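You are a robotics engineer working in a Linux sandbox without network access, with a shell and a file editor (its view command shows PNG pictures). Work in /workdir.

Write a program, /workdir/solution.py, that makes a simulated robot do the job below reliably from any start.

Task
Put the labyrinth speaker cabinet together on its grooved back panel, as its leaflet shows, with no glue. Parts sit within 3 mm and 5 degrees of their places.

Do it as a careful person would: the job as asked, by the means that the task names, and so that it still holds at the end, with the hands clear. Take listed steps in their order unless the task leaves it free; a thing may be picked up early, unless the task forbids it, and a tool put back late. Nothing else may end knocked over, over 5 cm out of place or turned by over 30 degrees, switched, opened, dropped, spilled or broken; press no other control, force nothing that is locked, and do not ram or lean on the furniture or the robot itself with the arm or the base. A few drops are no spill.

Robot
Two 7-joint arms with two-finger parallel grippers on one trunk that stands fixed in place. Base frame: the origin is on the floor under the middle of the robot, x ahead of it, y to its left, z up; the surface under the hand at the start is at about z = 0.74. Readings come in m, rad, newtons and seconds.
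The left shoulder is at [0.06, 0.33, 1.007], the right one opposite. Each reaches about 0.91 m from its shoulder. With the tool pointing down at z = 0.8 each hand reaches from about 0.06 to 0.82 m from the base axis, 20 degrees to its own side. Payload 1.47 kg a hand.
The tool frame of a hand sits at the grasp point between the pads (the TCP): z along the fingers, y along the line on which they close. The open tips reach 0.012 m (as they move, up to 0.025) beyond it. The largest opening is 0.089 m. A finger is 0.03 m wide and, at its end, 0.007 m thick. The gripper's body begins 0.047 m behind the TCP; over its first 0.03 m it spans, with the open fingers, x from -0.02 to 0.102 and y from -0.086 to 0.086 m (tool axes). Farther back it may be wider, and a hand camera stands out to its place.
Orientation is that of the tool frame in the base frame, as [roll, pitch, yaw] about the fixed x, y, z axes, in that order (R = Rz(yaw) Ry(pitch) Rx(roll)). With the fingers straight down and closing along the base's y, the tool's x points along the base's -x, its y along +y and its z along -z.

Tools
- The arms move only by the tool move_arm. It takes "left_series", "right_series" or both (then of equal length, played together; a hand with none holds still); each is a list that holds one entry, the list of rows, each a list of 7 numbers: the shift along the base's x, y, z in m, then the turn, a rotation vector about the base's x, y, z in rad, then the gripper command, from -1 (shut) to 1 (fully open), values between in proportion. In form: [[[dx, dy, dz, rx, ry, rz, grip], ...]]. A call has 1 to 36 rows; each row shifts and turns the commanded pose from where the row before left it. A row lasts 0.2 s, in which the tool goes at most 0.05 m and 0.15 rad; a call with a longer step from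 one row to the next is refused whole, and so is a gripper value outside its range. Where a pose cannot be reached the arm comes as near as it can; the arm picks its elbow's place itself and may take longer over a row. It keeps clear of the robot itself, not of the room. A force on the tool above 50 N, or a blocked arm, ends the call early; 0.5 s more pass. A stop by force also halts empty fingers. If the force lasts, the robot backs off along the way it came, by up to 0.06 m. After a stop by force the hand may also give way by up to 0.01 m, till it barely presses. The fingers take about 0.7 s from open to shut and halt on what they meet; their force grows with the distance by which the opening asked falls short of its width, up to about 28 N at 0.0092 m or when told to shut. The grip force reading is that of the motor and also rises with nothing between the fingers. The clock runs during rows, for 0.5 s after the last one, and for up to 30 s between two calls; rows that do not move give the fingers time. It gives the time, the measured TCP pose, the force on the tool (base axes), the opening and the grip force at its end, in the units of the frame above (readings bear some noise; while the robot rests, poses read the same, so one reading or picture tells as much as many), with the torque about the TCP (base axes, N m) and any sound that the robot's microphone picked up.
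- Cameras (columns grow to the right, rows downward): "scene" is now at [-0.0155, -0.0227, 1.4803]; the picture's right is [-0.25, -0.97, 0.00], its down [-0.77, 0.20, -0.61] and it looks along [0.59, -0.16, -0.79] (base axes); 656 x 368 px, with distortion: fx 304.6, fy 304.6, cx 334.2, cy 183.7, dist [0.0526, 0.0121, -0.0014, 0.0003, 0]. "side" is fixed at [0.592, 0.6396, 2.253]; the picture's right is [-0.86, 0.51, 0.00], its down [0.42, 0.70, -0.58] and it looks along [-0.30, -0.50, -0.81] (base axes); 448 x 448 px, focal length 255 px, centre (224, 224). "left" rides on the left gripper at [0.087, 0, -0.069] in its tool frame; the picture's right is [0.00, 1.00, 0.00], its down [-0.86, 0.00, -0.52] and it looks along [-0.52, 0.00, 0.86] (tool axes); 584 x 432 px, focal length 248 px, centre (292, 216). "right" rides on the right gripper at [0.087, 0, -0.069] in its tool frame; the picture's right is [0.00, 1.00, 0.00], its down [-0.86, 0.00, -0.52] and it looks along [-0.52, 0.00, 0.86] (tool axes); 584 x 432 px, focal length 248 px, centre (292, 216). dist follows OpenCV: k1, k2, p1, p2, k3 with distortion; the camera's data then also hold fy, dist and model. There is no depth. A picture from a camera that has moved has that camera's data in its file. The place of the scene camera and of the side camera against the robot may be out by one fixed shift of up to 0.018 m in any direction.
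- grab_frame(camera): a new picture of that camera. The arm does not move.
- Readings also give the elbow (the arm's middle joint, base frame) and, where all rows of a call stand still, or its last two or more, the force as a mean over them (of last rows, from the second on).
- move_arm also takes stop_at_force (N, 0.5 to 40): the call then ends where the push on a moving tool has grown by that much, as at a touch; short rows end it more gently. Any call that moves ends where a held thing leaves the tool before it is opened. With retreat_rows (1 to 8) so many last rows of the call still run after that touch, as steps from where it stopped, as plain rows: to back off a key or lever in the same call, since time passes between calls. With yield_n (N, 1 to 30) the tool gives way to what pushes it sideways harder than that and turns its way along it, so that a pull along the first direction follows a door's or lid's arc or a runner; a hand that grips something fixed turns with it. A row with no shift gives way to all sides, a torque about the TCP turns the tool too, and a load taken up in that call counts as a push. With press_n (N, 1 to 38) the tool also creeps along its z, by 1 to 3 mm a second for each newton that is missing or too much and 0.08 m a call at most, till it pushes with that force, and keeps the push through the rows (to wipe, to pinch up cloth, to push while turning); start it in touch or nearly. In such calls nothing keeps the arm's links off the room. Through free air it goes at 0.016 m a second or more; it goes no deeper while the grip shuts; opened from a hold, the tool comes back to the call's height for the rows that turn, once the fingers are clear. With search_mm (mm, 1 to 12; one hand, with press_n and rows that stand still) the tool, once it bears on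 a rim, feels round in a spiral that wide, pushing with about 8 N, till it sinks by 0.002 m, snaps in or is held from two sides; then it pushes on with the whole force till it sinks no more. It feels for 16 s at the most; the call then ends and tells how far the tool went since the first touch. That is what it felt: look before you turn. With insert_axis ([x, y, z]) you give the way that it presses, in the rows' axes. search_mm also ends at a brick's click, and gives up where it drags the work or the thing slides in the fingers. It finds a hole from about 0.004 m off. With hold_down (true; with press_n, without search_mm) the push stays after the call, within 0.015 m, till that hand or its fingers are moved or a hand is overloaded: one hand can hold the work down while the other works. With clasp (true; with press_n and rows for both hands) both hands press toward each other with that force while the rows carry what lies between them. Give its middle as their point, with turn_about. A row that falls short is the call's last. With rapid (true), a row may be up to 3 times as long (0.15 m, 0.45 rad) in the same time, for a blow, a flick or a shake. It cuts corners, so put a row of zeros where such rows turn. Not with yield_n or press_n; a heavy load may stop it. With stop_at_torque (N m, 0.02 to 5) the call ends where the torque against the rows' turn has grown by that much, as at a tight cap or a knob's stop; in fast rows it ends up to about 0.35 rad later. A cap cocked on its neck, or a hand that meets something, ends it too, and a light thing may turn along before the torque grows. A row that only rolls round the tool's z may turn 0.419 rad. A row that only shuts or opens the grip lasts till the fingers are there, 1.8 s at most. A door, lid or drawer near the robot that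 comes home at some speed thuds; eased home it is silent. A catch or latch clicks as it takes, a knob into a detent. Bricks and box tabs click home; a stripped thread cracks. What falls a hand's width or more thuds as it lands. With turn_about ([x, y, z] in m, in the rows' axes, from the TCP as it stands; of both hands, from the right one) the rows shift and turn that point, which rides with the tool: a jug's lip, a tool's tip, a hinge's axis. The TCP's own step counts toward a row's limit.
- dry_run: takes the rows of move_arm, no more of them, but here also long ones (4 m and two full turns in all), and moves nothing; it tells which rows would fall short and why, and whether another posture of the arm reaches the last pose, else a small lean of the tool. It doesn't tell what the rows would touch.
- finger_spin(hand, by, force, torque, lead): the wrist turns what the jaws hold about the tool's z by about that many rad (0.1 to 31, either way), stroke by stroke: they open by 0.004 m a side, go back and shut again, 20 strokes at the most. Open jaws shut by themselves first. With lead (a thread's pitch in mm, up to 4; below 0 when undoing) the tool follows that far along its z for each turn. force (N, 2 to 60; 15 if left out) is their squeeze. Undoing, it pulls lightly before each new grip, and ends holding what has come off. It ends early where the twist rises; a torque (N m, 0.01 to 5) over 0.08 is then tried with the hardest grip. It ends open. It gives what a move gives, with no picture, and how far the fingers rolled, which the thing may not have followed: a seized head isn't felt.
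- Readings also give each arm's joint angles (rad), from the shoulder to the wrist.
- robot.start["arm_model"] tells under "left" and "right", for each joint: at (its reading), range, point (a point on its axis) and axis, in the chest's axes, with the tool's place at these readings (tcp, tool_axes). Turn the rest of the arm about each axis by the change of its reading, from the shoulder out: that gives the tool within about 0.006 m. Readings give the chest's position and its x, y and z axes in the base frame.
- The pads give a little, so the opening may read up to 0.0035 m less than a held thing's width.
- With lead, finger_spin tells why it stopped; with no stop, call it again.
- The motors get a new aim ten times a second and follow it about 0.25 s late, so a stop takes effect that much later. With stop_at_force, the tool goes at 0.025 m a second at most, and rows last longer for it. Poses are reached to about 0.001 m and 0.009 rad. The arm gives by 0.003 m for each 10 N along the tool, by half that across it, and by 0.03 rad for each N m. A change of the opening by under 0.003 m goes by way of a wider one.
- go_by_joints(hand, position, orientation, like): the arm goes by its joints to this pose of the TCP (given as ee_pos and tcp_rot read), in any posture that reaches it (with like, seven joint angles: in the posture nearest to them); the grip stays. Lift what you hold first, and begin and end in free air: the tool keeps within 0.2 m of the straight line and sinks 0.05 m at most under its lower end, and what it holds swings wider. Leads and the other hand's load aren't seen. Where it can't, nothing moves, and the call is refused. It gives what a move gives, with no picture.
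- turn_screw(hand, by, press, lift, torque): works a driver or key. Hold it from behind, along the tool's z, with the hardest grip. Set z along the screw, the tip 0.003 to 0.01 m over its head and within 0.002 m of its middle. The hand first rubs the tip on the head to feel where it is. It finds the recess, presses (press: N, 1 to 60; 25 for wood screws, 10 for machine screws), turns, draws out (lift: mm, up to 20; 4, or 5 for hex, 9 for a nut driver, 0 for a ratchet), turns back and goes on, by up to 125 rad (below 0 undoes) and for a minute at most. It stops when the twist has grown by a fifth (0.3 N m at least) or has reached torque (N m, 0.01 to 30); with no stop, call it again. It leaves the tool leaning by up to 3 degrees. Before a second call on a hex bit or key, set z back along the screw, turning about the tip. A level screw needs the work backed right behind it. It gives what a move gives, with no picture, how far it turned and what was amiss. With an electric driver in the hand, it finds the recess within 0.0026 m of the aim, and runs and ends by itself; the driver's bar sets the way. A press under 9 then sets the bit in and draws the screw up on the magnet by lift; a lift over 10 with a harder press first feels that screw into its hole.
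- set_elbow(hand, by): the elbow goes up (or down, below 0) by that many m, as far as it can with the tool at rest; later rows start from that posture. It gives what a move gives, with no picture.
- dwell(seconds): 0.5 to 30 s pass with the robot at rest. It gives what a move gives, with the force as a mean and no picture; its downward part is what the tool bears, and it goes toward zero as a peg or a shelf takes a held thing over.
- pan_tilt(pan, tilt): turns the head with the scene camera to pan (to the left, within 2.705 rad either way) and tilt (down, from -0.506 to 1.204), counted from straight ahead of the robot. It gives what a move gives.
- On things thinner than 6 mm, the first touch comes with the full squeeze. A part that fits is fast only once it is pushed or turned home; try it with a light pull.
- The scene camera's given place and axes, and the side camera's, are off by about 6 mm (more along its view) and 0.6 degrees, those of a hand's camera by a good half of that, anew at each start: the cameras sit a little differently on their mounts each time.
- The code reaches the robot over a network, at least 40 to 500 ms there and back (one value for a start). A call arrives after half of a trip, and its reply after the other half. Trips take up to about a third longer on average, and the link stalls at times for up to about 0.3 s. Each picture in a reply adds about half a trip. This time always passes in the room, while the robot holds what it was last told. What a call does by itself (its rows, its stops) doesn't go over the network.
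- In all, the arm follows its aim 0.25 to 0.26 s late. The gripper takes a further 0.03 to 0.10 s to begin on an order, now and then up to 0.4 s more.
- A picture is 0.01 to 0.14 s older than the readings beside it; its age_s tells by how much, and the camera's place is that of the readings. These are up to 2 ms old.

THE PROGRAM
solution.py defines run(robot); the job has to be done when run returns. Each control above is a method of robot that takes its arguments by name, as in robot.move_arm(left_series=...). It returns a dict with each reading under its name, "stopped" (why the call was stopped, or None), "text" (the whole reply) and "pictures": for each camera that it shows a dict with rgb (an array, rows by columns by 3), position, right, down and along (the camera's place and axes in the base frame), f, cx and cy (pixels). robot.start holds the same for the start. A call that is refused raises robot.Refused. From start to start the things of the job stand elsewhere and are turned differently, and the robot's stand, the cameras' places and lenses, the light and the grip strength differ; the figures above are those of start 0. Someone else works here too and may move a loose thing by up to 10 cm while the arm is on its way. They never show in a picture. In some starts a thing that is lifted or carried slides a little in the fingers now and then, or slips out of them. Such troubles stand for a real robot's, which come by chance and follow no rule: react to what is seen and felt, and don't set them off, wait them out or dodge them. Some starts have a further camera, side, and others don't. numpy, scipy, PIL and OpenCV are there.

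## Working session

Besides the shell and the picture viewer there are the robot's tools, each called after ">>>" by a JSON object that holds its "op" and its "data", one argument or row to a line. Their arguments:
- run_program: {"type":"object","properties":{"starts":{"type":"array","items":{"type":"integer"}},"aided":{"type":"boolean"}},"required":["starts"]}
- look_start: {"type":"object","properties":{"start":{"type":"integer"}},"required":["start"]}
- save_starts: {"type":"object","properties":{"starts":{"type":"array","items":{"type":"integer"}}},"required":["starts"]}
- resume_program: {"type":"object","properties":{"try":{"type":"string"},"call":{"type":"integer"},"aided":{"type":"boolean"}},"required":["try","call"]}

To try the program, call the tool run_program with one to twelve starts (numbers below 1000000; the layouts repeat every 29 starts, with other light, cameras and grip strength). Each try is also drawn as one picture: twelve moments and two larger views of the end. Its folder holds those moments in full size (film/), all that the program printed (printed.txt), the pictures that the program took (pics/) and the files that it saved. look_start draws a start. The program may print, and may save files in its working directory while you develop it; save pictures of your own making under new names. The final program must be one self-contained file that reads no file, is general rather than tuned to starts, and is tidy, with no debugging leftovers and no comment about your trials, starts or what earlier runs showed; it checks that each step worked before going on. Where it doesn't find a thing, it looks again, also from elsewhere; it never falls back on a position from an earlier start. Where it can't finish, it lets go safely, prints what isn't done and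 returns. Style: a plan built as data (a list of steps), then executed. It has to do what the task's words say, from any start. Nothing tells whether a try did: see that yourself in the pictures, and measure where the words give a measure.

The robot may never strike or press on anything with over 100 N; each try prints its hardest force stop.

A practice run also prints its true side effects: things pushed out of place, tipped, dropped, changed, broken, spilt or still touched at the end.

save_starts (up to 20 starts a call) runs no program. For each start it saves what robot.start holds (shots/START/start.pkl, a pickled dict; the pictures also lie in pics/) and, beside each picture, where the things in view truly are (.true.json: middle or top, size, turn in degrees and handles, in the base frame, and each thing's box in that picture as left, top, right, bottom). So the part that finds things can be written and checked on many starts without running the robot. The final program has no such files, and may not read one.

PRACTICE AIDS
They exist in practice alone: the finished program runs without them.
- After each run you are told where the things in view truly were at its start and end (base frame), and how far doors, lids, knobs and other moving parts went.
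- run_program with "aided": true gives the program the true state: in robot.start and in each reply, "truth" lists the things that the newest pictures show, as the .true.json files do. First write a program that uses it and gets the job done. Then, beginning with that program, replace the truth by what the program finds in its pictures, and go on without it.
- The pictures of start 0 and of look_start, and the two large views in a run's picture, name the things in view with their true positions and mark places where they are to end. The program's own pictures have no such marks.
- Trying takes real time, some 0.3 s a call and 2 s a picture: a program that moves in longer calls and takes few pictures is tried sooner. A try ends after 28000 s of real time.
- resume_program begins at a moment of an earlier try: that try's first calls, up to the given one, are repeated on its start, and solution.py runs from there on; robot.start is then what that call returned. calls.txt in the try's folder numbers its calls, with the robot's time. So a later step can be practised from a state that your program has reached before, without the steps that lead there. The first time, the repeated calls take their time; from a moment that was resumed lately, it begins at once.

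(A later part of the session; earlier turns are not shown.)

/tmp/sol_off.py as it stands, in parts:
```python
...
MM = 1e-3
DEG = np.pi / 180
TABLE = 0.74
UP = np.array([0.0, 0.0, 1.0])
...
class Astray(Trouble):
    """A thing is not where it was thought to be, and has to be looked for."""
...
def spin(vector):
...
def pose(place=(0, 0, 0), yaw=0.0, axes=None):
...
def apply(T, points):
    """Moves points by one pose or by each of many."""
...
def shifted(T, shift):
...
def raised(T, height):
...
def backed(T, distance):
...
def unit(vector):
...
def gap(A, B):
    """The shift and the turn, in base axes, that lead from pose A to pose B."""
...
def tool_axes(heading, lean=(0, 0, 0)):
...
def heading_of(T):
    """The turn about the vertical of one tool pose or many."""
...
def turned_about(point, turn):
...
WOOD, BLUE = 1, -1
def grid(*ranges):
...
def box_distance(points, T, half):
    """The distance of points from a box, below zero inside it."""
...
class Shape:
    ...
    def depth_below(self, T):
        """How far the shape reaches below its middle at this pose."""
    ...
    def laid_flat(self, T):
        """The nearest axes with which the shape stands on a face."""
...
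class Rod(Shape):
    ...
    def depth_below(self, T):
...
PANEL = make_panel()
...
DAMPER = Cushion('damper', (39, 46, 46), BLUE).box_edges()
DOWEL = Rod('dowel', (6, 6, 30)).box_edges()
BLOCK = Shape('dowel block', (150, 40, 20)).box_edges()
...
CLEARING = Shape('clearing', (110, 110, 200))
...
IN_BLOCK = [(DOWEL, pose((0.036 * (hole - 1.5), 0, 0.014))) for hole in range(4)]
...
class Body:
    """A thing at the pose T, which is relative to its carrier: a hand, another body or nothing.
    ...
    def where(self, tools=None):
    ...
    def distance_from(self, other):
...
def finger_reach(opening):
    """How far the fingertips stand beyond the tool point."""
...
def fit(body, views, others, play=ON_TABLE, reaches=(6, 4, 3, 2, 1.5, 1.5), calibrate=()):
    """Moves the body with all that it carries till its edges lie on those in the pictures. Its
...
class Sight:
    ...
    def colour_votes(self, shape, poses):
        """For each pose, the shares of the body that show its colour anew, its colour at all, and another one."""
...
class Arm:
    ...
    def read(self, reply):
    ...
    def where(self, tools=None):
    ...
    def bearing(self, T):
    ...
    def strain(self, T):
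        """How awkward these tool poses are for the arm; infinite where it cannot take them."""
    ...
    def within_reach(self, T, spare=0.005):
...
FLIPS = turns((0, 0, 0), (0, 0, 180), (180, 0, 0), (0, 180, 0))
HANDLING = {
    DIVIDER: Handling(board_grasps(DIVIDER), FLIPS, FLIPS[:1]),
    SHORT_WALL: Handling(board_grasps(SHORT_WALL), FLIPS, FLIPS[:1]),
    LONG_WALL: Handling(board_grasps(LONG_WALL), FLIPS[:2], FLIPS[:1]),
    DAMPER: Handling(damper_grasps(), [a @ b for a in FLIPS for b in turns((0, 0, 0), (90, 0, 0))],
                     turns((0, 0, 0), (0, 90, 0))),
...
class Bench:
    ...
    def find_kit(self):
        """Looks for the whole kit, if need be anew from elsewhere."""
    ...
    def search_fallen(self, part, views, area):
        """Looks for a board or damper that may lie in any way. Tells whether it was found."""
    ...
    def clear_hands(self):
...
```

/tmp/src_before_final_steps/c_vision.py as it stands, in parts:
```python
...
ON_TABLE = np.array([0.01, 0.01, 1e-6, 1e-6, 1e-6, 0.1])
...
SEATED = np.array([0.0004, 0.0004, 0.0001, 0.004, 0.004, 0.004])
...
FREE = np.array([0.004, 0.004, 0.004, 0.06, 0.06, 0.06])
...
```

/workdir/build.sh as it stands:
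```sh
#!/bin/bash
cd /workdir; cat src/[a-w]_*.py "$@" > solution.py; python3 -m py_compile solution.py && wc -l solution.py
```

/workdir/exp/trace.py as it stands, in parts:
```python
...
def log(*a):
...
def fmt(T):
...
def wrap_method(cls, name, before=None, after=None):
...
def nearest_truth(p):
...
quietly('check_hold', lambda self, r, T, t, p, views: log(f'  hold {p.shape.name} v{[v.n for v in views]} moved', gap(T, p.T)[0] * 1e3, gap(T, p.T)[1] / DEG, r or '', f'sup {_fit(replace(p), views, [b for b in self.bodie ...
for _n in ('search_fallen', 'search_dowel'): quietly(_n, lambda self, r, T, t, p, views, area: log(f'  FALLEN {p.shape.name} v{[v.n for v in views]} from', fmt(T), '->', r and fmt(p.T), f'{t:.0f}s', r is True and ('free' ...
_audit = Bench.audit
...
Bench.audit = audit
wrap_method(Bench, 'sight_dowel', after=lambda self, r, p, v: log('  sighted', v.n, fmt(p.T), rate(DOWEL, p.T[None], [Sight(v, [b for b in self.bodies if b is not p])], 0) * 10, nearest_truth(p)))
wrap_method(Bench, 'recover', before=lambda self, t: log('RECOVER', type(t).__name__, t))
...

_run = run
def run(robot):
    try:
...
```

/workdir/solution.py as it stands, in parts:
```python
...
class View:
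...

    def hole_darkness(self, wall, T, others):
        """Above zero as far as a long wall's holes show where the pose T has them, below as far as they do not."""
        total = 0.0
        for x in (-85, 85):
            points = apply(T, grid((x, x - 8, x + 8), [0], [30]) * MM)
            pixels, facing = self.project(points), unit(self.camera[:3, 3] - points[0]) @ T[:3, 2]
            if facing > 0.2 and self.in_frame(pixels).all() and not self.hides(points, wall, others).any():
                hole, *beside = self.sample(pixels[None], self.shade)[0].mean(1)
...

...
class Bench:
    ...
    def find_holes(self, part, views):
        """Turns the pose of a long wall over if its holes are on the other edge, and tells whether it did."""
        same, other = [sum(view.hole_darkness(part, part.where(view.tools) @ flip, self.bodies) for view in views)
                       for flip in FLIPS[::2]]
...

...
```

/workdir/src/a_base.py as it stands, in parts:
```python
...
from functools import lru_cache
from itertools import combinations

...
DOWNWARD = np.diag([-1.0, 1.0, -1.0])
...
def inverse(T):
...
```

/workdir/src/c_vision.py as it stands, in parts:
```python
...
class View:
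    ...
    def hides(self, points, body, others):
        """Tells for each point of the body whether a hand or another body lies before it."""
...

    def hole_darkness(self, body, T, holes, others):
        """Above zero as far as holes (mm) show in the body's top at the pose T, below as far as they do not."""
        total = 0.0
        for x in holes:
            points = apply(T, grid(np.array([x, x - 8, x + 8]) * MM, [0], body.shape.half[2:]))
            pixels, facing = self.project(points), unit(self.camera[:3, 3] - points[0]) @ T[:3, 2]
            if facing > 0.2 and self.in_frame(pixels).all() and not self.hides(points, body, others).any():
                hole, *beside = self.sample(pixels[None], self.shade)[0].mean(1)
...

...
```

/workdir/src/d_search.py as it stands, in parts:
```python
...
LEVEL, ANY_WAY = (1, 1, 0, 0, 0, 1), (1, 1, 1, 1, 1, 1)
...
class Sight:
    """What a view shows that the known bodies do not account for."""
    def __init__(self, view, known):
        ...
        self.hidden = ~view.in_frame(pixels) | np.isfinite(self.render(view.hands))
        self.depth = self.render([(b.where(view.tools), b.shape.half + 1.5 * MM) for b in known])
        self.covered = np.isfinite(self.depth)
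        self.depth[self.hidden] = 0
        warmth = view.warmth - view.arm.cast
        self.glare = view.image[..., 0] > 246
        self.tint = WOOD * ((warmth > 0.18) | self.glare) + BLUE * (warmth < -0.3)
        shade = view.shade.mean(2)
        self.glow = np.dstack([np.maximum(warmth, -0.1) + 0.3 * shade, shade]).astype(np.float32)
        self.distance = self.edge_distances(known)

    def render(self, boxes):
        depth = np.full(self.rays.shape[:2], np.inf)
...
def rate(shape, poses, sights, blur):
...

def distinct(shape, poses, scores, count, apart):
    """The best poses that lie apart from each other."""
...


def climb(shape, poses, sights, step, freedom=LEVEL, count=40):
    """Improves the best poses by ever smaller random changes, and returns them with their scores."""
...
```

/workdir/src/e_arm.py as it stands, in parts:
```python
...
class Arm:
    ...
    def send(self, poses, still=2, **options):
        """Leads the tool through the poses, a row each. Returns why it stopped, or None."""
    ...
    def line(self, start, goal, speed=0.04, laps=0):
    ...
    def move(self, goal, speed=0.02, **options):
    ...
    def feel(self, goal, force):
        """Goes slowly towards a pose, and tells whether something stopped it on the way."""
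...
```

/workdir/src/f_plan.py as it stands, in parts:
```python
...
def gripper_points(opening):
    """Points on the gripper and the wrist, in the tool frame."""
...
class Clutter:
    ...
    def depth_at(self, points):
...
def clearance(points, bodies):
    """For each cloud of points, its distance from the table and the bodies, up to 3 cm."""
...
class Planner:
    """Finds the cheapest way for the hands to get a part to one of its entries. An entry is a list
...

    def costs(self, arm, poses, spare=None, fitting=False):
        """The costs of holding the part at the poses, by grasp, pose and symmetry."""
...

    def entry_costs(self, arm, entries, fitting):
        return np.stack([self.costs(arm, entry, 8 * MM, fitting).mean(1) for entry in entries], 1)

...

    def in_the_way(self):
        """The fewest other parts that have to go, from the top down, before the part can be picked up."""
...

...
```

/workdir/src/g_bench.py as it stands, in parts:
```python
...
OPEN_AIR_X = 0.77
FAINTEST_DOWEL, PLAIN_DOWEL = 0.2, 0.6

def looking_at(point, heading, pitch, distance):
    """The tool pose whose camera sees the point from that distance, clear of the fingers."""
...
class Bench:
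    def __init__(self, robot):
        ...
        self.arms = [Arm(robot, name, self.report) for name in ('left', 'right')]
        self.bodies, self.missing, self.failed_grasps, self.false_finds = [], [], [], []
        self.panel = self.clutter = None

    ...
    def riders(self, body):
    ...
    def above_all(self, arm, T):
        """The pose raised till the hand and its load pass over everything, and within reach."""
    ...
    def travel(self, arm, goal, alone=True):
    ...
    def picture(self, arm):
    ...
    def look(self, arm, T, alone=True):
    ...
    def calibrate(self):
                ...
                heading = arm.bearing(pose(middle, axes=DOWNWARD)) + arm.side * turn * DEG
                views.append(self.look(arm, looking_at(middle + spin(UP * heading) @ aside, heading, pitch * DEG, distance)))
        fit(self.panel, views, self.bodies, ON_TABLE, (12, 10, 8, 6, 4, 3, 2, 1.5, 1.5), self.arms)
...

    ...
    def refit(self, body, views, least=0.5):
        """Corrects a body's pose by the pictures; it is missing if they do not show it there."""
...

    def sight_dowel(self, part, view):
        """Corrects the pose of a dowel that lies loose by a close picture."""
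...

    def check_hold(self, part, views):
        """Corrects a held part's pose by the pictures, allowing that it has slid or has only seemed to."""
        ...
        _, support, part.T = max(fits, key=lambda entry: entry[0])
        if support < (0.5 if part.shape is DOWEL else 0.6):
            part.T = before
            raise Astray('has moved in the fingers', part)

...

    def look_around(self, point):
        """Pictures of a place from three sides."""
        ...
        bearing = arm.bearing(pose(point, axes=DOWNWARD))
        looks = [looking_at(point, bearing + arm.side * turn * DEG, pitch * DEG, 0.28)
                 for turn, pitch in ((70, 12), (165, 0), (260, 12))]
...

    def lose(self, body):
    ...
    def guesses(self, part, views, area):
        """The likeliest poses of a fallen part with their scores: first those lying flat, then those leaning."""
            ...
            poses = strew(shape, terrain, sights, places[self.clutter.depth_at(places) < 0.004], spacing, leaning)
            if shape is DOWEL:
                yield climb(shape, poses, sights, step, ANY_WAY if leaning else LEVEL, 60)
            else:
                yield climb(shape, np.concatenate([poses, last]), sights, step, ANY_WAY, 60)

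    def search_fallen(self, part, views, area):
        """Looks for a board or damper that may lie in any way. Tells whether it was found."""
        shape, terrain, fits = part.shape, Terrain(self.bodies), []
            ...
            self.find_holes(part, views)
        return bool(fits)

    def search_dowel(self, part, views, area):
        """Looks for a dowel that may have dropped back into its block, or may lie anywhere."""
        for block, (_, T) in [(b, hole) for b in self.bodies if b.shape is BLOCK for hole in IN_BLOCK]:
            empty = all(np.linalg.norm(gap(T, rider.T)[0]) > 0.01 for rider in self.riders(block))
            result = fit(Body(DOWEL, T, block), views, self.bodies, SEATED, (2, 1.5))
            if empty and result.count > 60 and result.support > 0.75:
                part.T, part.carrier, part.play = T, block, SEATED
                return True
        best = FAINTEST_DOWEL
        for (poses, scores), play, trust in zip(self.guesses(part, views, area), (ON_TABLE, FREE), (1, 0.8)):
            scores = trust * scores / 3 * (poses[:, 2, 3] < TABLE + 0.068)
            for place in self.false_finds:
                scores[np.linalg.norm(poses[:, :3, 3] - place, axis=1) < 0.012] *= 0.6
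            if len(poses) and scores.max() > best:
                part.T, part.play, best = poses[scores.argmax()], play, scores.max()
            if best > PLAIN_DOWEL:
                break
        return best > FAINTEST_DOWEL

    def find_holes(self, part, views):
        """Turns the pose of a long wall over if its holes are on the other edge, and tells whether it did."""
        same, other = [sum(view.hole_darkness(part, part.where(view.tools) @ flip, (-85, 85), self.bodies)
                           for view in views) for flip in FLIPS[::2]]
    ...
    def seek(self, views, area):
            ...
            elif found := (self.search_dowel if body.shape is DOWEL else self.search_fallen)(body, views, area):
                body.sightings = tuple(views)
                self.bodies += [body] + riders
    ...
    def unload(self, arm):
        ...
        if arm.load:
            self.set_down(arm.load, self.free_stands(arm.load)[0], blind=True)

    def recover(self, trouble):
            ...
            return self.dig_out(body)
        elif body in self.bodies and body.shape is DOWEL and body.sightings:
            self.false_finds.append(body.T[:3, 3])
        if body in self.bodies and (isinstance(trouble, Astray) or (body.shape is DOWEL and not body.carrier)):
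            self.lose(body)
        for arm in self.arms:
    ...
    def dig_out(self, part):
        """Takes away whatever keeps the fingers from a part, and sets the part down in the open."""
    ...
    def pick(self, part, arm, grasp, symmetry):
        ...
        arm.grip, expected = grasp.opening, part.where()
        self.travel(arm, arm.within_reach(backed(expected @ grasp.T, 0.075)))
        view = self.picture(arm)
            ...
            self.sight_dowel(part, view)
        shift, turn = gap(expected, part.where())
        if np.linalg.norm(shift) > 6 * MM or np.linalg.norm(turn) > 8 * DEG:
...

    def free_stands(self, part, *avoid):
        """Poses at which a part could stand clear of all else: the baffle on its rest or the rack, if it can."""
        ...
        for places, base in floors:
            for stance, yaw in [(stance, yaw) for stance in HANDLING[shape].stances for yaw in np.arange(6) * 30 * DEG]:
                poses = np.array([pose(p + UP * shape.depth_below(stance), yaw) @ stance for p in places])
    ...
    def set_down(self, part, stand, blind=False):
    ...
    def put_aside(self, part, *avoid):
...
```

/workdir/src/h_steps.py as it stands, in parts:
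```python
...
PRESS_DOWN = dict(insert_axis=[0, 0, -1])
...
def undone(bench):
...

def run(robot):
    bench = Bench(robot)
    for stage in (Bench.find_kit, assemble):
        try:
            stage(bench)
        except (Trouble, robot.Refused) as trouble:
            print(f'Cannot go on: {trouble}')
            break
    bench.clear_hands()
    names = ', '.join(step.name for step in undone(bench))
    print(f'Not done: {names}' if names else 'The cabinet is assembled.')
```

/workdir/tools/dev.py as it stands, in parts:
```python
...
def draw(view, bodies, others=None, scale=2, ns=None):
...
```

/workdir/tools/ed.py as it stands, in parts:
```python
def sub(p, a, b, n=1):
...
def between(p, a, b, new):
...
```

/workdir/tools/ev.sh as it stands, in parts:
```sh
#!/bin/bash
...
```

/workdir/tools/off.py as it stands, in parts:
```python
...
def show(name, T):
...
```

```bash
cd /workdir; cat > /tmp/e.py <<'E'
import sys; sys.path.insert(0,'tools')
from ed import *
sub('src/c_vision.py','''    def hole_darkness(self, body, T, holes, others):
        """Above zero as far as holes (mm) show in the body's top at the pose T, below as far as they do not."""
        total = 0.0
        for x in holes:
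            points = apply(T, grid(np.array([x, x - 8, x + 8]) * MM, [0], body.shape.half[2:]))''','''    def hole_darkness(self, wall, T, others):
        """Above zero as far as a long wall's holes show where the pose T has them, below as far as they do not."""
        total = 0.0
        for x in (-85, 85):
            points = apply(T, grid((x, x - 8, x + 8), [0], [30]) * MM)''')
sub('src/c_vision.py',"self.hides(points, body, others).any()","self.hides(points, wall, others).any()")
sub('src/g_bench.py',"@ flip, (-85, 85), self.bodies)","@ flip, self.bodies)")
between('src/g_bench.py',"    def sight_dowel","    def check_hold",'''    def sight_dowel(self, part, views):
        """Corrects the pose of a loose dowel by close pictures, and tells whether they show it."""
        sights = [Sight(view, [b for b in self.bodies if b is not part]) for view in views]
        yaws = np.arange(0, np.pi, 0.15) if abs(part.T[2, 2]) < 0.2 else [0]
        turned = [turned_about(part.T[:3, 3], UP * yaw) @ part.T for yaw in yaws]
        shifts = grid(range(-16, 17, 2), range(-16, 17, 2), [0]) * MM
        nearby = np.array([shifted(T, shift) for T in turned for shift in shifts])
        poses, scores = climb(DOWEL, nearby, sights, 3 * MM, ANY_WAY if part.play is FREE else LEVEL, 10)
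        if scores[0] > PLAIN_DOWEL:
            part.T = min(poses[0] @ np.array(FLIPS), key=lambda T: np.linalg.norm(gap(T, part.T)[1]))
        return scores[0] > PLAIN_DOWEL

''')
sub('src/g_bench.py',"FAINTEST_DOWEL, PLAIN_DOWEL = 0.2, 0.6","FAINT_DOWEL, PLAIN_DOWEL = 0.2, 0.42")
sub('src/g_bench.py','def look_around(self, point):','def look_around(self, point, distance=0.28):')
sub('src/g_bench.py','pitch * DEG, 0.28)','pitch * DEG, distance)')
between('src/g_bench.py',"    def search_dowel","    def find_holes",'''    def search_dowel(self, part, views, area):
        """Looks for a dowel, and returns the close pictures that confirm it. One that
        fell right over its hole in the block is felt for there first."""
        for block, (_, T) in [(b, hole) for b in self.bodies if b.shape is BLOCK for hole in IN_BLOCK]:
            last, *others = [np.linalg.norm((block.T @ T - S)[:2, 3]) for S in [part.T]
                             + [b.where() for b in self.riders(block)] + [S for _, S in self.failed_grasps]]
            if last < 0.01 and min(others, default=1) > 0.02:
                part.T, part.carrier, part.play = T, block, SEATED
                return views
        for (poses, scores), play in zip(self.guesses(part, views, area), (ON_TABLE, FREE)):
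            for T in distinct(DOWEL, poses[scores > FAINT_DOWEL], scores[scores > FAINT_DOWEL], 3, 0.03, True)[0]:
                part.T, part.play = T, play
                close = self.look_around(T[:3, 3], 0.17)
                if self.sight_dowel(part, close):
                    return close
        return None

''')
sub('src/g_bench.py',"""            if shape is DOWEL:
                yield climb(shape, poses, sights, step, ANY_WAY if leaning else LEVEL, 60)""","""            if shape is DOWEL:
                low = poses[:, 2, 3] - DOWEL.depth_below(poses) < TABLE + 0.065
                yield climb(shape, poses[low], sights, step, ANY_WAY if leaning else LEVEL, 60)""")
sub('src/g_bench.py','''that may lie in any way. Tells whether it was found."""''','''that may lie in any way. Returns the pictures if they show it."""''')
sub('src/g_bench.py',"        return bool(fits)\n","        return views if fits else None\n")
sub('src/g_bench.py',"body.sightings = tuple(views)","body.sightings = tuple(found)")
sub('src/g_bench.py',"""        elif body in self.bodies and body.shape is DOWEL and body.sightings:
            self.false_finds.append(body.T[:3, 3])
        if body in self.bodies and (isinstance(trouble, Astray) or (body.shape is DOWEL and not body.carrier)):
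""","""        loose_dowel = body and body.shape is DOWEL and (body.sightings or not body.carrier)
        if body in self.bodies and (isinstance(trouble, Astray) or loose_dowel):
""")
sub('src/g_bench.py',"self.bodies, self.missing, self.failed_grasps, self.false_finds = [], [], [], []","self.bodies, self.missing, self.failed_grasps = [], [], []")
between('src/g_bench.py',"        self.travel(arm, arm.within_reach(backed(expected @ grasp.T, 0.075)))","        shift, turn = gap(expected",'''        if part.shape is DOWEL and not part.carrier:
            view = self.look(arm, looking_at(expected[:3, 3], heading_of(expected @ grasp.T), 15 * DEG, 0.16))
            if not self.sight_dowel(part, [view, *part.sightings[:2 * (part.play is FREE)]]):
                raise Astray('is not where it was', part)
        self.travel(arm, arm.within_reach(backed(expected @ grasp.T, 0.075)))
        view = self.picture(arm)
        if part.carrier:
            self.refit(part.carrier, [view])
        if part.shape is not DOWEL:
            self.refit(part, [view, *part.sightings])
''')
between('src/d_search.py',"def distinct(","def climb(",'''def distinct(shape, poses, scores, count, apart, by_place=False):
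    """The best poses that lie apart from each other, by their corners or by their place alone."""
    order, chosen = np.argsort(-scores)[:5000], []
    corners = apply(poses[order], shape.corners * (not by_place))
    while len(order) and len(chosen) < count:
        chosen.append(order[0])
        away = np.linalg.norm(corners - corners[0], axis=2).max(1) > apart
        order, corners = order[away], corners[away]
    return poses[chosen], scores[chosen]


''')
sub('exp/trace.py',"""after=lambda self, r, p, v: log('  sighted', v.n, fmt(p.T), rate(DOWEL, p.T[None], [Sight(v, [b for b in self.bodies if b is not p])], 0) * 10, nearest_truth(p)))""","""after=lambda self, r, p, vs: log('  sighted', [v.n for v in vs], r, fmt(p.T), rate(DOWEL, p.T[None], [Sight(v, [b for b in self.bodies if b is not p]) for v in vs], 0) * 10, nearest_truth(p)))""")
sub('exp/trace.py',"r is True and (","r and r != 'raised' and (")
E
python3 /tmp/e.py; ./build.sh; cat exp/fall.py; tools/ev.sh 025_start40 | head -40
```

```text
2057 solution.py
"""fall.py run statefile shape x y z n1 n2 n3 : offline search + plan"""
import sys; sys.path.insert(0,'/workdir/tools')
from vw import *
run,sf=sys.argv[1:3]; b=bench_of(run,sf); part=b.bodies.pop(); ns=list(map(int,sys.argv[3:]))
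views=[state(run,n,b.arms)[0] for n in ns]
for a in b.arms: a.load=None
area=part.T[:2,3]+np.array([[-.13],[.13]]); part.T=raised(part.T,.1); t=time.time()
if part.shape is DOWEL:
    for poses,scores in b.guesses(part,views,area): print([(T[:3,3].round(3).tolist(),round(float(s),2)) for T,s in zip(poses[:5],scores)], time.time()-t)
print((b.search_dowel if part.shape is DOWEL else b.search_fallen)(part,views,area), part.play is FREE, time.time()-t); show('found',part.T); b.bodies.append(part)
print([[round(v.hole_darkness(part,part.T@f,b.bodies),2) for v in views] for f in FLIPS[::2]], fit(replace(part),views,b.bodies[:-1],SEATED*.01,(1.5,)))
step=PLAN[int(sf.split('_')[2][:-4])]; f=step.fitting(b,part,step)
P=Planner(b,part,[[f.seat()@T for T in e] for e in f.entries()])
try:
    arm,g,s=P.choose_pick(); print(arm.name,g.T[:3,3]*1e3,g.width,P.value[arm][P.grasps.index(g)])
except Trouble as e: print(e)
[80] STEP first divider
[91] DROPPED divider [471.1 1.7 860.8] [8.8 0.6 119. ] in panel [4.8 40.2 113.3]
[91] Astray the divider has left the fingers
[100] FALLEN divider v[24, 25, 26] -> [412.2 30.2 755.6] [-93. 12.7 112.3] 6s ('free', 0.94) TRUE [412. 30. 756.] yaw -68.0 tilt 93
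[108] move hand over [598.9 -175.7 903.6] [-45. 0. -180.] value 14.9
[194] STEP first damper
[211] DROPPED damper [483.8 -38.6 844.9] [0.2 0 34.1] in panel [-13.5 0.3 97.4]
[215] Trouble the damper is not where it was
[224] LOSE divider [494.2 -9.1 779. ] [0. 0 -55.8]
[224] LOSE damper [484.2 -38.5 778. ] [0. 0 34.2]
[233] FALLEN divider v[47, 48, 49] -> [495.5 -8.1 778.8] [-3.7 0.7 -55.8] 6s ('free', 0.89) TRUE [496. -8. 779.] yaw -56.0 tilt 3
[233] FALLEN damper v[47, 48, 49] -> False 25s False TRUE [481. -41. 819.] yaw -146.0 tilt 31
[242] FALLEN damper v[50, 51, 52] -> False 23s False TRUE [481. -41. 819.] yaw -146.0 tilt 31
[266] FALLEN damper v[53, 54, 55, 56, 57, 58] -> False 282s False TRUE [481. -41. 819.] yaw -146.0 tilt 31
[289] FALLEN damper v[59, 60, 61, 62, 63, 64] -> False 274s False TRUE [481. -41. 819.] yaw -146.0 tilt 31
[313] FALLEN damper v[65, 66, 67, 68, 69, 70] -> False 254s False TRUE [481. -41. 819.] yaw -146.0 tilt 31
[322] FALLEN damper v[71, 72, 73] -> False 22s False TRUE [481. -41. 819.] yaw -146.0 tilt 31
[334] FALLEN damper v[74, 75, 76] -> [480.3 -40.6 817.4] [-89. -26.4 33.5] 7s ('free', 0.98) TRUE [481. -41. 819.] yaw -146.0 tilt 31
[334] STEP second divider
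[334] ASIDE damper
[399] STEP second damper
[408] move set down [360. 90. 763.] [0. 0. 0.] value 7.6
[464] STEP second short wall
[478] Trouble the short wall is not where it was
[487] LOSE short wall [584.9 29.6 779. ] [0. 0. -55.8]
[496] FALLEN short wall v[102, 103, 104] -> [611.3 95.1 746. ] [-90. 0 113.8] 3s ('flat', 0.97) TRUE [611. 95. 746.] yaw -66.0 tilt 90
[496] Blocked the short wall is hemmed in
[496] DIG [('long wall', [656.0, 238.0, 778.0])]
[496] ASIDE long wall
[512] ASIDE short wall
[520] move hand over [393. 93.3 903.7] [45. 0 -28.6] value 14.9
[571] STEP first long wall
[582] Astray the long wall has left the fingers
[591] FALLEN long wall v[116, 117, 118] -> [449.6 329.7 770. ] [0. 0 0.1] 2s ('flat', 0.98) TRUE [450. 330. 770.] yaw 0.0 tilt 0
[620] STEP second long wall
[631] DROPPED long wall [449.6 35.8 861.9] [-11.9 0.9 34.2] in panel [-0.1 81.3 114.4]
[635] STEP first dowel
[651] DROPPED dowel [645.5 -114.3 845.5] [1. 4.4 45.2] in panel [76.8 -153.4 98. ]
[651] Astray the dowel has left the fingers
[660] FALLEN dowel v[126, 127, 128] -> [626.7 -38.8 758. ] [41.2 -90. 0. ] 1s False TRUE [729. -109. 763.] yaw -110.0 tilt 90
```

```bash
cd /workdir; cat > exp/fall2.py <<'E'
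import sys; sys.path.insert(0,'/workdir/tools')
from vw import *
def setup(run,ns):
    b=bench_of(run); v0,B,arms=state(run,ns[0]); b.arms=arms; b.bodies=B; b.panel=next(x for x in B if x.shape is PANEL)
    return b,[v0]+[state(run,n,arms)[0] for n in ns[1:]]
if __name__=='__main__':
    b,views=setup('025_start40',[50,51,52]); c=np.array([.4803,-.0406,.8174])
    T=pose(c,axes=Rotation.from_euler('xyz',[-89,-26.4,33.5],degrees=True).as_matrix())
    part=Body(DAMPER,pose((.4842,-.0385,.778),34.2*DEG)); area=c[:2]+np.array([[-.13],[.13]])
    ss=[Sight(v,b.bodies) for v in views]
    print('true rate',rate(DAMPER,T[None],ss,.002),[s.colour_votes(DAMPER,T[None]).ravel() for s in ss], fit(Body(DAMPER,T),views,b.bodies,FREE,(3,2,1.5)))
    t=time.time()
    for poses,scores in b.guesses(part,views,area): print([(P[:3,3].round(3).tolist(),round(float(s),2)) for P,s in zip(poses[:4],scores)], time.time()-t)
    print(b.search_fallen(part,views,area) is not None); show('p',part.T)
    mont([draw(v,[Body(DAMPER,T)],scale=2)[100:600,350:850] for v in views],'/workdir/view/m0.png',3)
E
python3 exp/fall2.py
```

```text
true rate [0.78] [array([0.  , 0.89, 0.11]), array([0.  , 0.83, 0.17]), array([0., 1., 0.])] Fit(count=222, support=np.float64(0.8918918918918919), merit=np.float64(0.7442645472156092))
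[([0.477, -0.042, 0.823], -0.0), ([0.482, -0.04, 0.781], -0.01), ([0.48, -0.041, 0.825], -0.03), ([0.488, -0.044, 0.781], -0.11)] 1.1045751571655273
[([0.482, -0.041, 0.818], 0.24), ([0.478, -0.042, 0.82], 0.11), ([0.48, -0.041, 0.827], 0.11), ([0.482, -0.036, 0.818], 0.02)] 1.9911329746246338
True
p [480.76 -40.29 818.14] [ 90.35 -30.68  33.91]
```

View /workdir/view/m0.png

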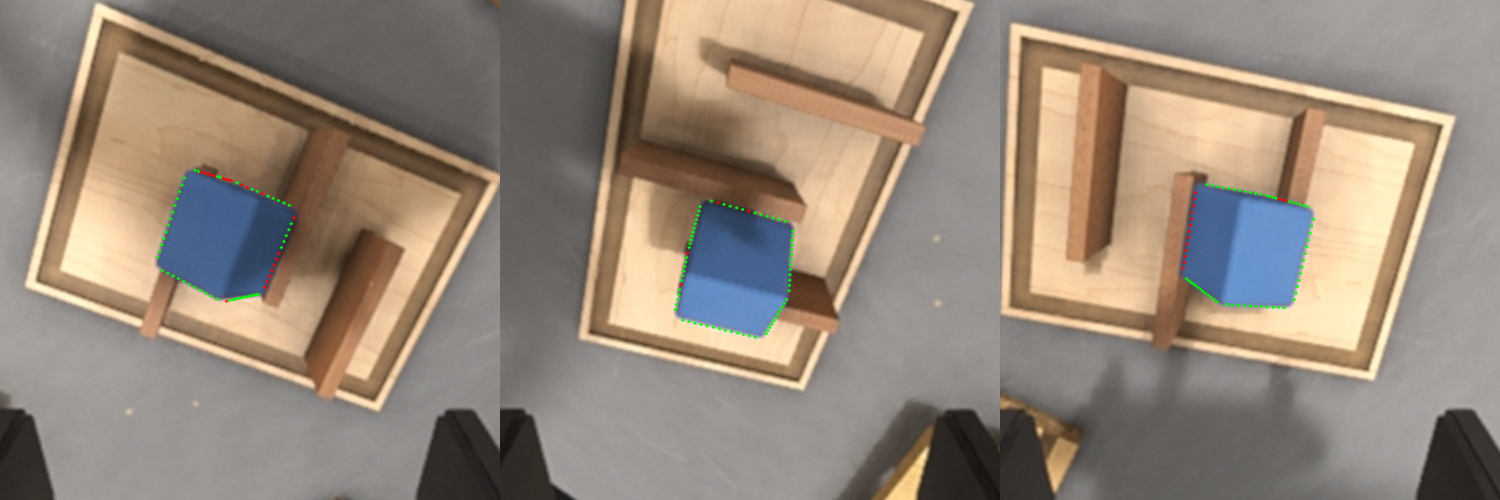

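```bash
cd /workdir; cat > /tmp/e.py <<'E'
import sys; sys.path.insert(0,'tools')
from ed import *
between('src/d_search.py',"        self.depth = self.render(","        shade = view.shade.mean(2)",'''        warmth = view.warmth - view.arm.cast
        self.glare = view.image[..., 0] > 246
        self.tint = WOOD * ((warmth > 0.18) | self.glare) + BLUE * (warmth < -0.3)
        wood, blue = [self.render([(b.where(view.tools), b.shape.half + 1.5 * MM) for b in known if b.shape.tint == tint])
                      for tint in (WOOD, BLUE)]
        self.depth = np.where(self.hidden, 0, np.minimum(wood, blue))
        self.covered = np.isfinite(blue) | (np.isfinite(wood) & (self.tint != BLUE))
''')
sub('src/g_bench.py',"""            self.set_down(arm.load, self.free_stands(arm.load)[0], blind=True)""","""            part = arm.load
            stands = self.free_stands(part, stances=[pose(axes=part.shape.laid_flat(DOWNWARD @ part.T[:3, :3]))])
            self.set_down(part, min(stands, key=lambda T: arm.strain(T @ inverse(part.T))), blind=True)""")
sub('src/g_bench.py',"def free_stands(self, part, *avoid):","def free_stands(self, part, *avoid, stances=None):")
sub('src/g_bench.py',"for stance, yaw in [(stance, yaw) for stance in HANDLING[shape].stances for yaw in np.arange(6) * 30 * DEG]:","for stance, yaw in product(stances or HANDLING[shape].stances, np.arange(6) * 30 * DEG):")
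sub('src/a_base.py',"import combinations","import combinations, product")
E
python3 /tmp/e.py; python3 exp/fall2.py | cut -c1-200; grep -h -B3 "moved in the fingers" runs/02[1-5]*/log.txt | grep hold | cut -c1-170; grep -l "moved in the fingers" runs/02[1-5]*/log.txt
```

```text
true rate [1.33] [array([0.89, 0.89, 0.11]), array([0.83, 0.83, 0.17]), array([1., 1., 0.])] Fit(count=222, support=np.float64(0.8918918918918919), merit=np.float64(0.7442645472156092))
[([0.48, -0.041, 0.826], 0.47), ([0.485, -0.038, 0.779], 0.45), ([0.478, -0.041, 0.827], 0.38), ([0.489, -0.044, 0.782], 0.34)] 1.0732660293579102
[([0.478, -0.042, 0.819], 0.72), ([0.48, -0.041, 0.827], 0.62), ([0.482, -0.036, 0.814], 0.57), ([0.477, -0.042, 0.822], 0.55)] 1.9641475677490234
True
p [480.74 -40.29 818.14] [ 90.39 -30.9   33.91]
[ 953  1721s 2107r]   hold baffle v[142] moved [0. 0. 0.] [0. 0. 0.] raised sup 0.16
[ 104   225s  201r]   holds 60.0 F [0.2 0.1 0.2] q [ 0.2  0.5  0.6  2.  -0.4  0.7 -0.2]
[ 112   247s  227r]   hold divider v[27, 28] moved [0. 0. 0.] [0. 0. 0.] raised sup 0.46
runs/021_start29/log.txt
runs/025_start39/log.txt
```

```bash
cd /workdir; cat > exp/h3.py <<'E'
import sys,re; sys.path.insert(0,'/workdir/tools')
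from vw import *
for f in sorted(glob.glob('/workdir/runs/02[2-5]*/log.txt')):
    run=f.split('/')[3]
    for name,a,c,sup in re.findall(r'hold ([a-z ]+) v\[(\d+), (\d+)\].*sup ([\d.]+)',open(f).read()):
        v,B,arms=state(run,int(a)); w=state(run,int(c),arms)[0]; p=[b for b in B if isinstance(b.carrier,Arm)][0]; T=p.T
        out=[]
        for views in ([v,w],[v],[w]):
            p.T=T; r=fit(p,views,B,(.002,.002,.002,.03,.04,.03),(8,5,3,2,1.5,1.5)); out.append(f'{r.support:.2f}/{r.count} {(gap(T,p.T)[0]*1e3).round(1)} {(gap(T,p.T)[1]/DEG).round(1)}')
        print(run,name,a,sup,' | '.join(out))
E
python3 exp/h3.py
```

```text
025_start38 long wall 77 0.75 0.91/226 [-0.5 -0.1  0.1] [-1.5 -0.   0.1] | 0.85/130 [ 0.5 -1.3 -0.6] [-0.2 -0.   0.2] | 0.98/99 [0.  0.  0.3] [-0.   0.1  0.1]
025_start38 long wall 93 0.99 0.99/188 [ 0.9 -0.   0.2] [0.1 1.4 0. ] | 1.00/127 [ 0.7 -0.4 -0.2] [ 0.2  1.5 -0.1] | 0.97/61 [ 0.   0.1 -0.4] [ 0.   0.6 -0. ]
025_start38 long wall 95 0.91 0.95/342 [-0.5 -0.  -0.6] [ 0.1  0.1 -0.5] | 0.98/189 [-0.6  0.2 -0.8] [ 0.1  0.1 -0.2] | 0.95/151 [-0.9 -0.3  0.2] [ 0.2  0.2 -0.1]
025_start39 divider 27 0.46 0.92/170 [-0.1  0.3  0.8] [ 0.4  0.1 -0.2] | 0.99/67 [-0.6  0.9  0.8] [ 0.3 -0.  -0.3] | 0.94/111 [-0.1  0.3  0.7] [ 0.5  0.1 -0.2]
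025_start40 divider 28 0.84 0.99/146 [ 0.1  0.2 -0.7] [0.4 0.2 0.3] | 0.93/60 [ 0.3  0.  -0.2] [-0.1 -0.  -0.2] | 0.95/107 [-0.   0.1 -0.6] [0.1 0.1 0.1]
025_start40 short wall 108 0.92 0.92/183 [0.5 0.3 0.1] [-0.6 -0.2 -0. ] | 0.90/84 [-0.1  0.4 -0.2] [-0.1 -0.   0. ] | 1.00/99 [0.5 0.3 0.1] [-0.4 -0.3 -0. ]
025_start40 dowel 135 0.89 0.81/84 [-2.1 -0.1  2.6] [0.  2.8 0.6] | 0.81/42 [-1.3 -0.   2.6] [0.  0.9 0.1] | 0.89/36 [-1.  -0.1 -0.1] [-0.   0.2  0.3]
```

```bash
cd /workdir; cat > /tmp/e.py <<'E'
import sys; sys.path.insert(0,'tools')
from ed import *
sub('src/g_bench.py',"""        if support < (0.5 if part.shape is DOWEL else 0.6):
            part.T = before""","""        if support < 0.6 and fit(part, views, self.bodies, np.array(FREE) / 2, (5, 3, 2, 1.5, 1.5)).support < 0.65:
            part.T = before""")
between('src/f_plan.py',"    def costs(self, arm, poses","    def entry_costs",'''    def hand_costs(self, arm, tools, hand, usable=True):
        """The costs of bringing the points of a hand to the tool poses."""
        cost = np.where(usable, arm.strain(tools), np.inf)
        usable = np.isfinite(cost)
        if usable.any():
            points = apply(tools[usable], hand)
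            room = clearance(points, self.obstacles)
            cost[usable] += (np.where(room < 0.7 * MM, np.inf, 2 * np.maximum(1 - room / (7 * MM), 0) ** 2)
                             + self.bench.clutter.cost(points))
        return cost

    def costs(self, arm, poses, spare=None, fitting=False):
        """The costs of holding the part at the poses, by grasp, pose and symmetry."""
        turned, fits = np.array(poses)[:, None] @ self.symmetries, np.arange(len(self.symmetries)) < self.handling.fitting_turns
        return np.array([self.hand_costs(arm, turned @ grasp.T, grasp.hand(grasp.width + spare if spare else grasp.opening),
                                         (fits & grasp.fitting) | (not fitting)) for grasp in self.grasps])

''')
sub('src/f_plan.py','''    def in_the_way(self):''','''    def clear_shifts(self):
        """The shifts, shortest first, by which the part can slide without pushing anything."""
        T, shape = self.part.where(), self.part.shape
        skin, long_way = apply(T, shape.skin), T[:3, shape.half.argmax()]
        others = [(b.where(), b.shape.half) for b in self.obstacles if self.part.distance_from(b) < 0.16]
        directions = spin(np.outer(np.arange(12) * 30 * DEG, UP)) @ unit(long_way * (1, 1, 0))
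        for length, direction in product((0.012, 0.025, 0.05, 0.09, 0.15), directions):
            path = skin + np.linspace(0, length, 8)[:, None, None] * direction
            rooms = [box_distance(path, *other).min(1) for other in others] + [-self.bench.clutter.depth_at(path).max(1)]
            if all(room.min() > min(room[0], 2 * MM) - MM for room in rooms) and path[-1, :, 0].min() > 0.27:
                yield direction * length

    def choose_drag(self):
        """How to drag a lying part by its top to where it can be picked up: hand, tool pose and shift, or None."""
        T, shape, options = self.part.where(), self.part.shape, []
        k, hand = shape.half.argmax(), gripper_points(0)
        if shape.depth_below(T) > shape.half.min() + 0.012:
            return None
        for arm in self.bench.arms:
            outward = spin(UP * arm.bearing(pose(T[:3, 3], axes=DOWNWARD)))[:, 0]
            tools = np.array([pose(T[:3, 3] + T[:3, k] * shape.half[k] * along, axes=tool_axes(heading, np.cross(outward, UP) * lean))
                              for along, heading, lean in grid((0, 0.5, -0.5), np.arange(24) * 15 * DEG, (0, 0.35, 0.7))])
            tips = apply(tools, hand)
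            tools[:, :3, 3] += tools[:, :3, 3] - tips[np.arange(len(tips)), tips[..., 2].argmin(1)]
            ...

    def in_the_way(self):''')
E
echo draft; tools/ev.sh 025_start39 400 700; ls runs/025_start39/state* | tail -12
```

```text
draft
[473] STEP second long wall
[490] DROPPED long wall [403.5 44.7 789.4] [-12. 0.7 20.3] in panel [-1.2 80.5 41.9]
[494] Trouble the long wall is not where it was
[503] LOSE long wall [409. 34.5 779. ] [0. 0 20.6]
[512] FALLEN long wall v[103, 104, 105] -> [393. 72.7 746. ] [-90. 0 20.6] 3s ('flat', 1.0) TRUE [393. 72. 746.] yaw -159.0 tilt 90
[512] Blocked the long wall is hemmed in
[512] Astray the long wall lies where the fingers cannot get at it
[521] FALLEN long wall v[106, 107, 108] -> [392.9 72.7 746. ] [-90. 0 20.6] 3s ('flat', 0.75) TRUE [393. 72. 746.] yaw -159.0 tilt 90
[521] Blocked the long wall is hemmed in
[521] Astray the long wall lies where the fingers cannot get at it
[530] FALLEN long wall v[109, 110, 111] -> [392.9 72.8 746. ] [-90. 0 20.6] 3s ('flat', 0.73) TRUE [393. 72. 746.] yaw -159.0 tilt 90
[530] GIVEUP second long wall the long wall is hemmed in
runs/025_start39/state_0283_3.pkl
runs/025_start39/state_0306_3.pkl
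runs/025_start39/state_0330_4.pkl
runs/025_start39/state_0352_4.pkl
runs/025_start39/state_0385_5.pkl
runs/025_start39/state_0414_6.pkl
runs/025_start39/state_0442_7.pkl
runs/025_start39/state_0473_8.pkl
runs/025_start39/state_0512_8.pkl
runs/025_start39/state_0521_8.pkl
runs/025_start39/state_0530_8.pkl
runs/025_start39/state_0532_14.pkl
```

```bash
cd /workdir; python3 - <<'E'
s=open('/tmp/e.py').read()
s=s[:s.index("    def choose_drag(self):")]+"""    def choose_drag(self):
        \"\"\"How to drag a lying part by its top to where it can be picked up: hand, tool pose and shift, or None.\"\"\"
        T, shape, hand, options = self.part.where(), self.part.shape, gripper_points(0), []
        if shape.depth_below(T) > shape.half.min() + 0.015:
            return None
        long_way = T[:3, shape.half.argmax()] * shape.half.max()
        presses = {arm: np.array([pressing(T[:3, 3] + long_way * along + UP * shape.half.min(), heading, arm, lean)
                                  for along, heading, lean in grid((0, 0.6, -0.6), np.arange(24) * 15 * DEG, (0, 0.35, 0.7))])
                   for arm in self.bench.arms}
        for shift in self.clear_shifts():
            if options and np.linalg.norm(shift) > np.linalg.norm(options[0][3]) + 0.03:
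                break
            picking = min((self.costs(arm, [shifted(T, shift)]).min((1, 2)) + self.own).min() for arm in presses)
            for arm, tools in presses.items() if np.isfinite(picking) else ():
                costs = np.max([self.hand_costs(arm, pose(shift * s) @ tools, hand) for s in (0, 0.5, 1)], axis=0)
                costs += 30 * np.linalg.norm(apply(tools, [UP * finger_reach(0)])[:, 0] - T[:3, 3], axis=1)
                if np.isfinite(costs.min()):
                    options.append((costs.min() + picking, arm, tools[costs.argmin()], shift))
        return min(options, key=lambda option: option[0])[1:] if options else None

    def in_the_way(self):''')
sub('src/f_plan.py',"def offers(",'''def pressing(point, heading, arm, lean):
    \"\"\"The tool pose, leaning towards the arm's shoulder, at which the shut fingertips touch the point.\"\"\"
    axes = tool_axes(heading, np.cross(unit((point - arm.shoulder) * (1, 1, 0)), UP) * lean)
    tips = gripper_points(0) @ axes.T
    return pose(point - tips[tips[:, 2] < tips[:, 2].min() + MM].mean(0), axes=axes)


def offers(''')
sub('src/g_bench.py',"            return self.dig_out(body)\\n","            return self.set_free(body)\\n")
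between('src/g_bench.py',"    def dig_out(","    def clear_hands",'''    def set_free(self, part):
        \"\"\"Drags a part to where the fingers can get at it, or else takes away what is in their way.\"\"\"
        planner, clearing = Planner(self, part, [[part.where()]]), Body(CLEARING, pose(part.where()[:3, 3]))
        self.hemmed_in.append(part)
        if drag := self.hemmed_in.count(part) % 3 and planner.choose_drag():
            return self.drag(part, *drag)
        for other in planner.in_the_way() + [part]:
            self.put_aside(other, clearing)

    def drag(self, part, arm, tool, shift):
        arm.grip = 0
        self.travel(arm, self.above_all(arm, tool))
        arm.feel(raised(tool, -0.01), 2)
        start = arm.aim
        arm.send([start] * 4 + arm.line(start, shifted(start, shift), 0.005), press_n=5, **PRESS_DOWN)
        self.lose(part)
        part.T = shifted(part.T, gap(start, arm.T)[0])
        arm.move(self.above_all(arm, arm.aim))

''')
sub('src/g_bench.py',"self.bodies, self.missing, self.failed_grasps = [], [], []","self.bodies, self.missing, self.failed_grasps, self.hemmed_in = [], [], [], []")
sub('src/h_steps.py',"PRESS_DOWN = dict(insert_axis=[0, 0, -1])\\n","")
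sub('src/e_arm.py',"WIDEST = 0.089\\n","WIDEST = 0.089\\nPRESS_DOWN = dict(insert_axis=[0, 0, -1])\\n")
sub('exp/trace.py',"wrap_method(Bench, 'put_aside'","wrap_method(Bench, 'drag', before=lambda self, p, arm, tool, shift: log('  DRAG', p.shape.name, arm.name, fmt(tool), shift * 1e3))\\nwrap_method(Bench, 'put_aside'")
"""
open('/tmp/e.py','w').write(s)
E
python3 /tmp/e.py; ./build.sh exp/trace.py; cat > exp/dr.py <<'E'
import sys; sys.path.insert(0,'/workdir/tools')
from vw import *
b=bench_of('025_start39','state_0512_8.pkl'); part=b.bodies[-1]; t=time.time()
arm,tool,shift=Planner(b,part,[[part.where()]]).choose_drag(); show(arm.name,tool); print(shift,time.time()-t); show('part',part.T)
E
python3 exp/dr.py; grep -c . runs/025_start39/calls.txt; sed -n '510,515p' runs/025_start39/calls.txt | cut -c1-100; echo /workdir/runs/025_start39/state_0512_8.pkl > exp/resume.txt
```

```text
2282 solution.py
left [393.    72.69 776.  ] [ 180.    0. -105.]
[0.03 0.04 0.  ] 2.378162145614624
part [393.    72.69 746.  ] [-90.    -0.    20.61]
532
510 1004.2 s dry_run
511 1008.6 s move_arm
512 1008.8 s grab_frame
513 1017.5 s dry_run
514 1019.3 s move_arm
515 1019.5 s grab_frame
```

>>> {"op": "resume_program", "data": {
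  "try": "025_start39",
  "call": 512,
  "aided": true
}}

```text
start 39: the program ran to its end; ended at 1507 s after 265 calls; force stops 0; side effects: none; picture: runs/029_start39/film.png
truly, at the start (base frame, m): grooved back panel middle [0.429, -0.03, 0.747], turned 21.0 degrees; long wall middle [0.629, 0.25, 0.778], turned -86.0 degrees; long wall middle [0.589, 0.247, 0.778], turned -86.0 degrees; short wall middle [0.549, 0.244, 0.778], turned -86.0 degrees; short wall middle [0.509, 0.242, 0.778], turned -86.0 degrees; walnut divider middle [0.469, 0.239, 0.778], turned -86.0 degrees; walnut divider middle [0.429, 0.236, 0.778], turned -86.0 degrees; walnut divider middle [0.389, 0.233, 0.778], turned -86.0 degrees; foam damper middle [0.689, 0.08, 0.763], turned -64.0 degrees; foam damper middle [0.697, -0.313, 0.763], turned -27.0 degrees; short dowel middle [0.701, -0.061, 0.764], turned -82.0 degrees; short dowel middle [0.706, -0.096, 0.764], turned -82.0 degrees; short dowel middle [0.711, -0.132, 0.764], turned -82.0 degrees; short dowel middle [0.715, -0.168, 0.764], turned -82.0 degrees; bamboo baffle middle [0.539, -0.247, 0.774], turned -104.0 degrees; panel rest middle [0.54, -0.242, 0.754], turned -104.0 degrees
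truly, at the end (base frame, m): grooved back panel middle [0.434, -0.03, 0.747], turned 21.0 degrees; long wall middle [0.41, 0.035, 0.779], turned -160.0 degrees; long wall middle [0.458, -0.095, 0.779], turned 20.0 degrees; short wall middle [0.536, 0.008, 0.779], turned 110.0 degrees; short wall middle [0.332, -0.069, 0.779], turned 110.0 degrees; walnut divider middle [0.499, -0.026, 0.779], turned 110.0 degrees; walnut divider middle [0.405, -0.061, 0.779], turned 111.0 degrees; walnut divider middle [0.439, -0.009, 0.779], turned -70.0 degrees; foam damper middle [0.421, -0.035, 0.778], turned -159.0 degrees; foam damper middle [0.469, -0.017, 0.778], turned 20.0 degrees; bamboo baffle middle [0.434, -0.03, 0.815], turned 20.0 degrees; blue terminal pack middle [0.48, -0.605, 0.75], turned -3.0 degrees; green banana plug middle [0.53, 0.585, 0.746], turned -90.0 degrees; blue banana plug middle [0.53, 0.625, 0.746], turned -90.0 degrees; green banana plug middle [0.53, 0.545, 0.746], turned -90.0 degrees; blue banana plug middle [0.53, 0.665, 0.746], turned -90.0 degrees
second long wall: the long wall is hemmed in
The cabinet is assembled.
```

```bash
cd /workdir; tools/ev.sh 029_start39; grep -A6 DRAG runs/029_start39/log.txt | cut -c1-200; grep -E "SEATED|leave" runs/029_start39/log.txt | cut -c1-120
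```

```text
[512] STEP second long wall
[512] Blocked the long wall is hemmed in
[512] DRAG long wall left [393. 72.7 776. ] [180. 0. -105.] [31.7 38.6 0. ]
[516] LOSE long wall [393. 72.7 746. ] [-90. 0 20.6]
[517] NoneType None
[528] FALLEN long wall v[1, 2, 3] -> [422.9 107.3 746. ] [-90. 0 21.5] 3s ('flat', 0.99) TRUE [423. 107. 746.] yaw -159.0 tilt 90
[539] move hand over [472.9 145.1 904.3] [45. 0 -180.] value 15.2
[ 512     0s  587r]   DRAG long wall left [393.   72.7 776. ] [ 180.    0. -105.] [31.7 38.6  0. ]
[ 515  1024s  595r]     move_arm left {'stop_at_force': 2} [393.6  73.9 776.3] [-179.9    0.  -105.1] F [-0.6  0.9  0.4] op 0.2 ['stopped in row 21 (left hand): the force on the tool changed by as muc
[ 516  1028s  599r]     move_arm left {'press_n': 5} [425.6 111.2 776.1] [-179.9   -0.  -105.2] F [-1.4 -2.1  5.5] op 0.2 [] 
[ 516  1028s  599r]   LOSE long wall [393.   72.7 746. ] [-90.   -0.   20.6]
[ 517  1030s  600r] RECOVER NoneType None
[ 528  1046s  612r]   FALLEN long wall v[1, 2, 3] from [425.  110.  745.8] [-90.   -0.   20.6] -> [422.9 107.3 746. ] [-90.   -0.   21.5] 3s ('flat', 0.99) TRUE [423. 107. 746.] yaw -159.0 tilt 90
[ 528  1046s  613r]   audit [1, 2, 3] bac0.89/2570 baf0.97/240 dow0.91/239 dow1.00/35 dow1.00/35 div0.92/208 rac0.76/862 div0.85/196 sho0.91/237 sho0.92/318 lon0.90/246 div0.95/224 dam0.81/149 dam0.93
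[ 573  1146s  703r]   leave [ 0.5 -0.2 -0.3] [-0.1 -0.1 -0.1] q [ 0.3  0.2  0.5  2.4 -0.2  0.6  1.3]
[ 580  1154s  709r]   SEATED [0. 0. 0.] [-0.1 -0.1  0.1]
[ 608  1202s  744r]   leave [0.9 0.8 3.6] [ 0.1 -0.1  0.1] q [ 0.  -0.2  0.6  2.7  0.2  0.4  0.1]
[ 616  1216s  753r]   SEATED [-0.  -0.1 -0. ] [0. 0. 0.]
[ 640  1255s  783r]   leave [0.9 0.6 1.2] [ 0.1 -0.1  0. ] q [ 0.2  0.3  0.3  2.1 -0.2  0.5  0.3]
[ 648  1269s  792r]   SEATED [-0.1  0.2 -0. ] [0. 0. 0.]
[ 671  1310s  822r]   leave [0.1 0.3 1.7] [ 0.1 -0.5  0.1] q [ 0.5  0.7  0.4  1.4 -0.2  1.2  0.5]
[ 679  1324s  830r]   SEATED [-0.5  0.  -0. ] [0. 0. 0.]
[ 701  1362s  855r]   leave [ 0.2  0.1 -0.4] [ 0.1  0.  -0.2] q [ 0.1  0.1  0.8  2.4 -0.1  0.7  0.6]
[ 709  1376s  863r]   SEATED [-0.1 -0.  -0.4] [0. 0. 0.]
[ 762  1480s  962r]   leave [0.6 0.1 0.1] [ 0.1  0.2 -0.1] q [-0.   0.7  0.7  1.7 -0.5  1.  -1. ]
[ 775  1500s  975r]   SEATED [-0.1  0.1  0.8] [-0.1 -0.2  0. ]
```

```bash
cd /workdir; cat > /tmp/e.py <<'E'
import sys; sys.path.insert(0,'tools')
from ed import *
between('src/h_steps.py',"def run(robot):",None,'''def run(robot):
    bench = Bench(robot)
    try:
        bench.find_kit()
        assemble(bench)
    except Exception as trouble:
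        print(f'Cannot go on: {trouble}')
    bench.clear_hands()
    names = ', '.join(step.name for step in undone(bench))
    print(f'Not done: {names}' if names else 'The cabinet is assembled.')
''')
sub('exp/trace.py',"_run = run\n",'''_assemble0 = assemble
def assemble(bench):
    try: return _assemble0(bench)
    except Trouble: raise
    except Exception:
        log('Error', traceback.format_exc()); raise


_run = run
''')
E
python3 /tmp/e.py; rm exp/resume.txt; echo '{"divider":0.4,"damper":0.5,"short wall":0.5,"long wall":0.5,"dowel":0.6,"baffle":0.8,"delay":[0.2,6.5],"setbacks":8}' > exp/drop.json; ./build.sh exp/trace.py exp/drop.py
```

```text
2366 solution.py
```

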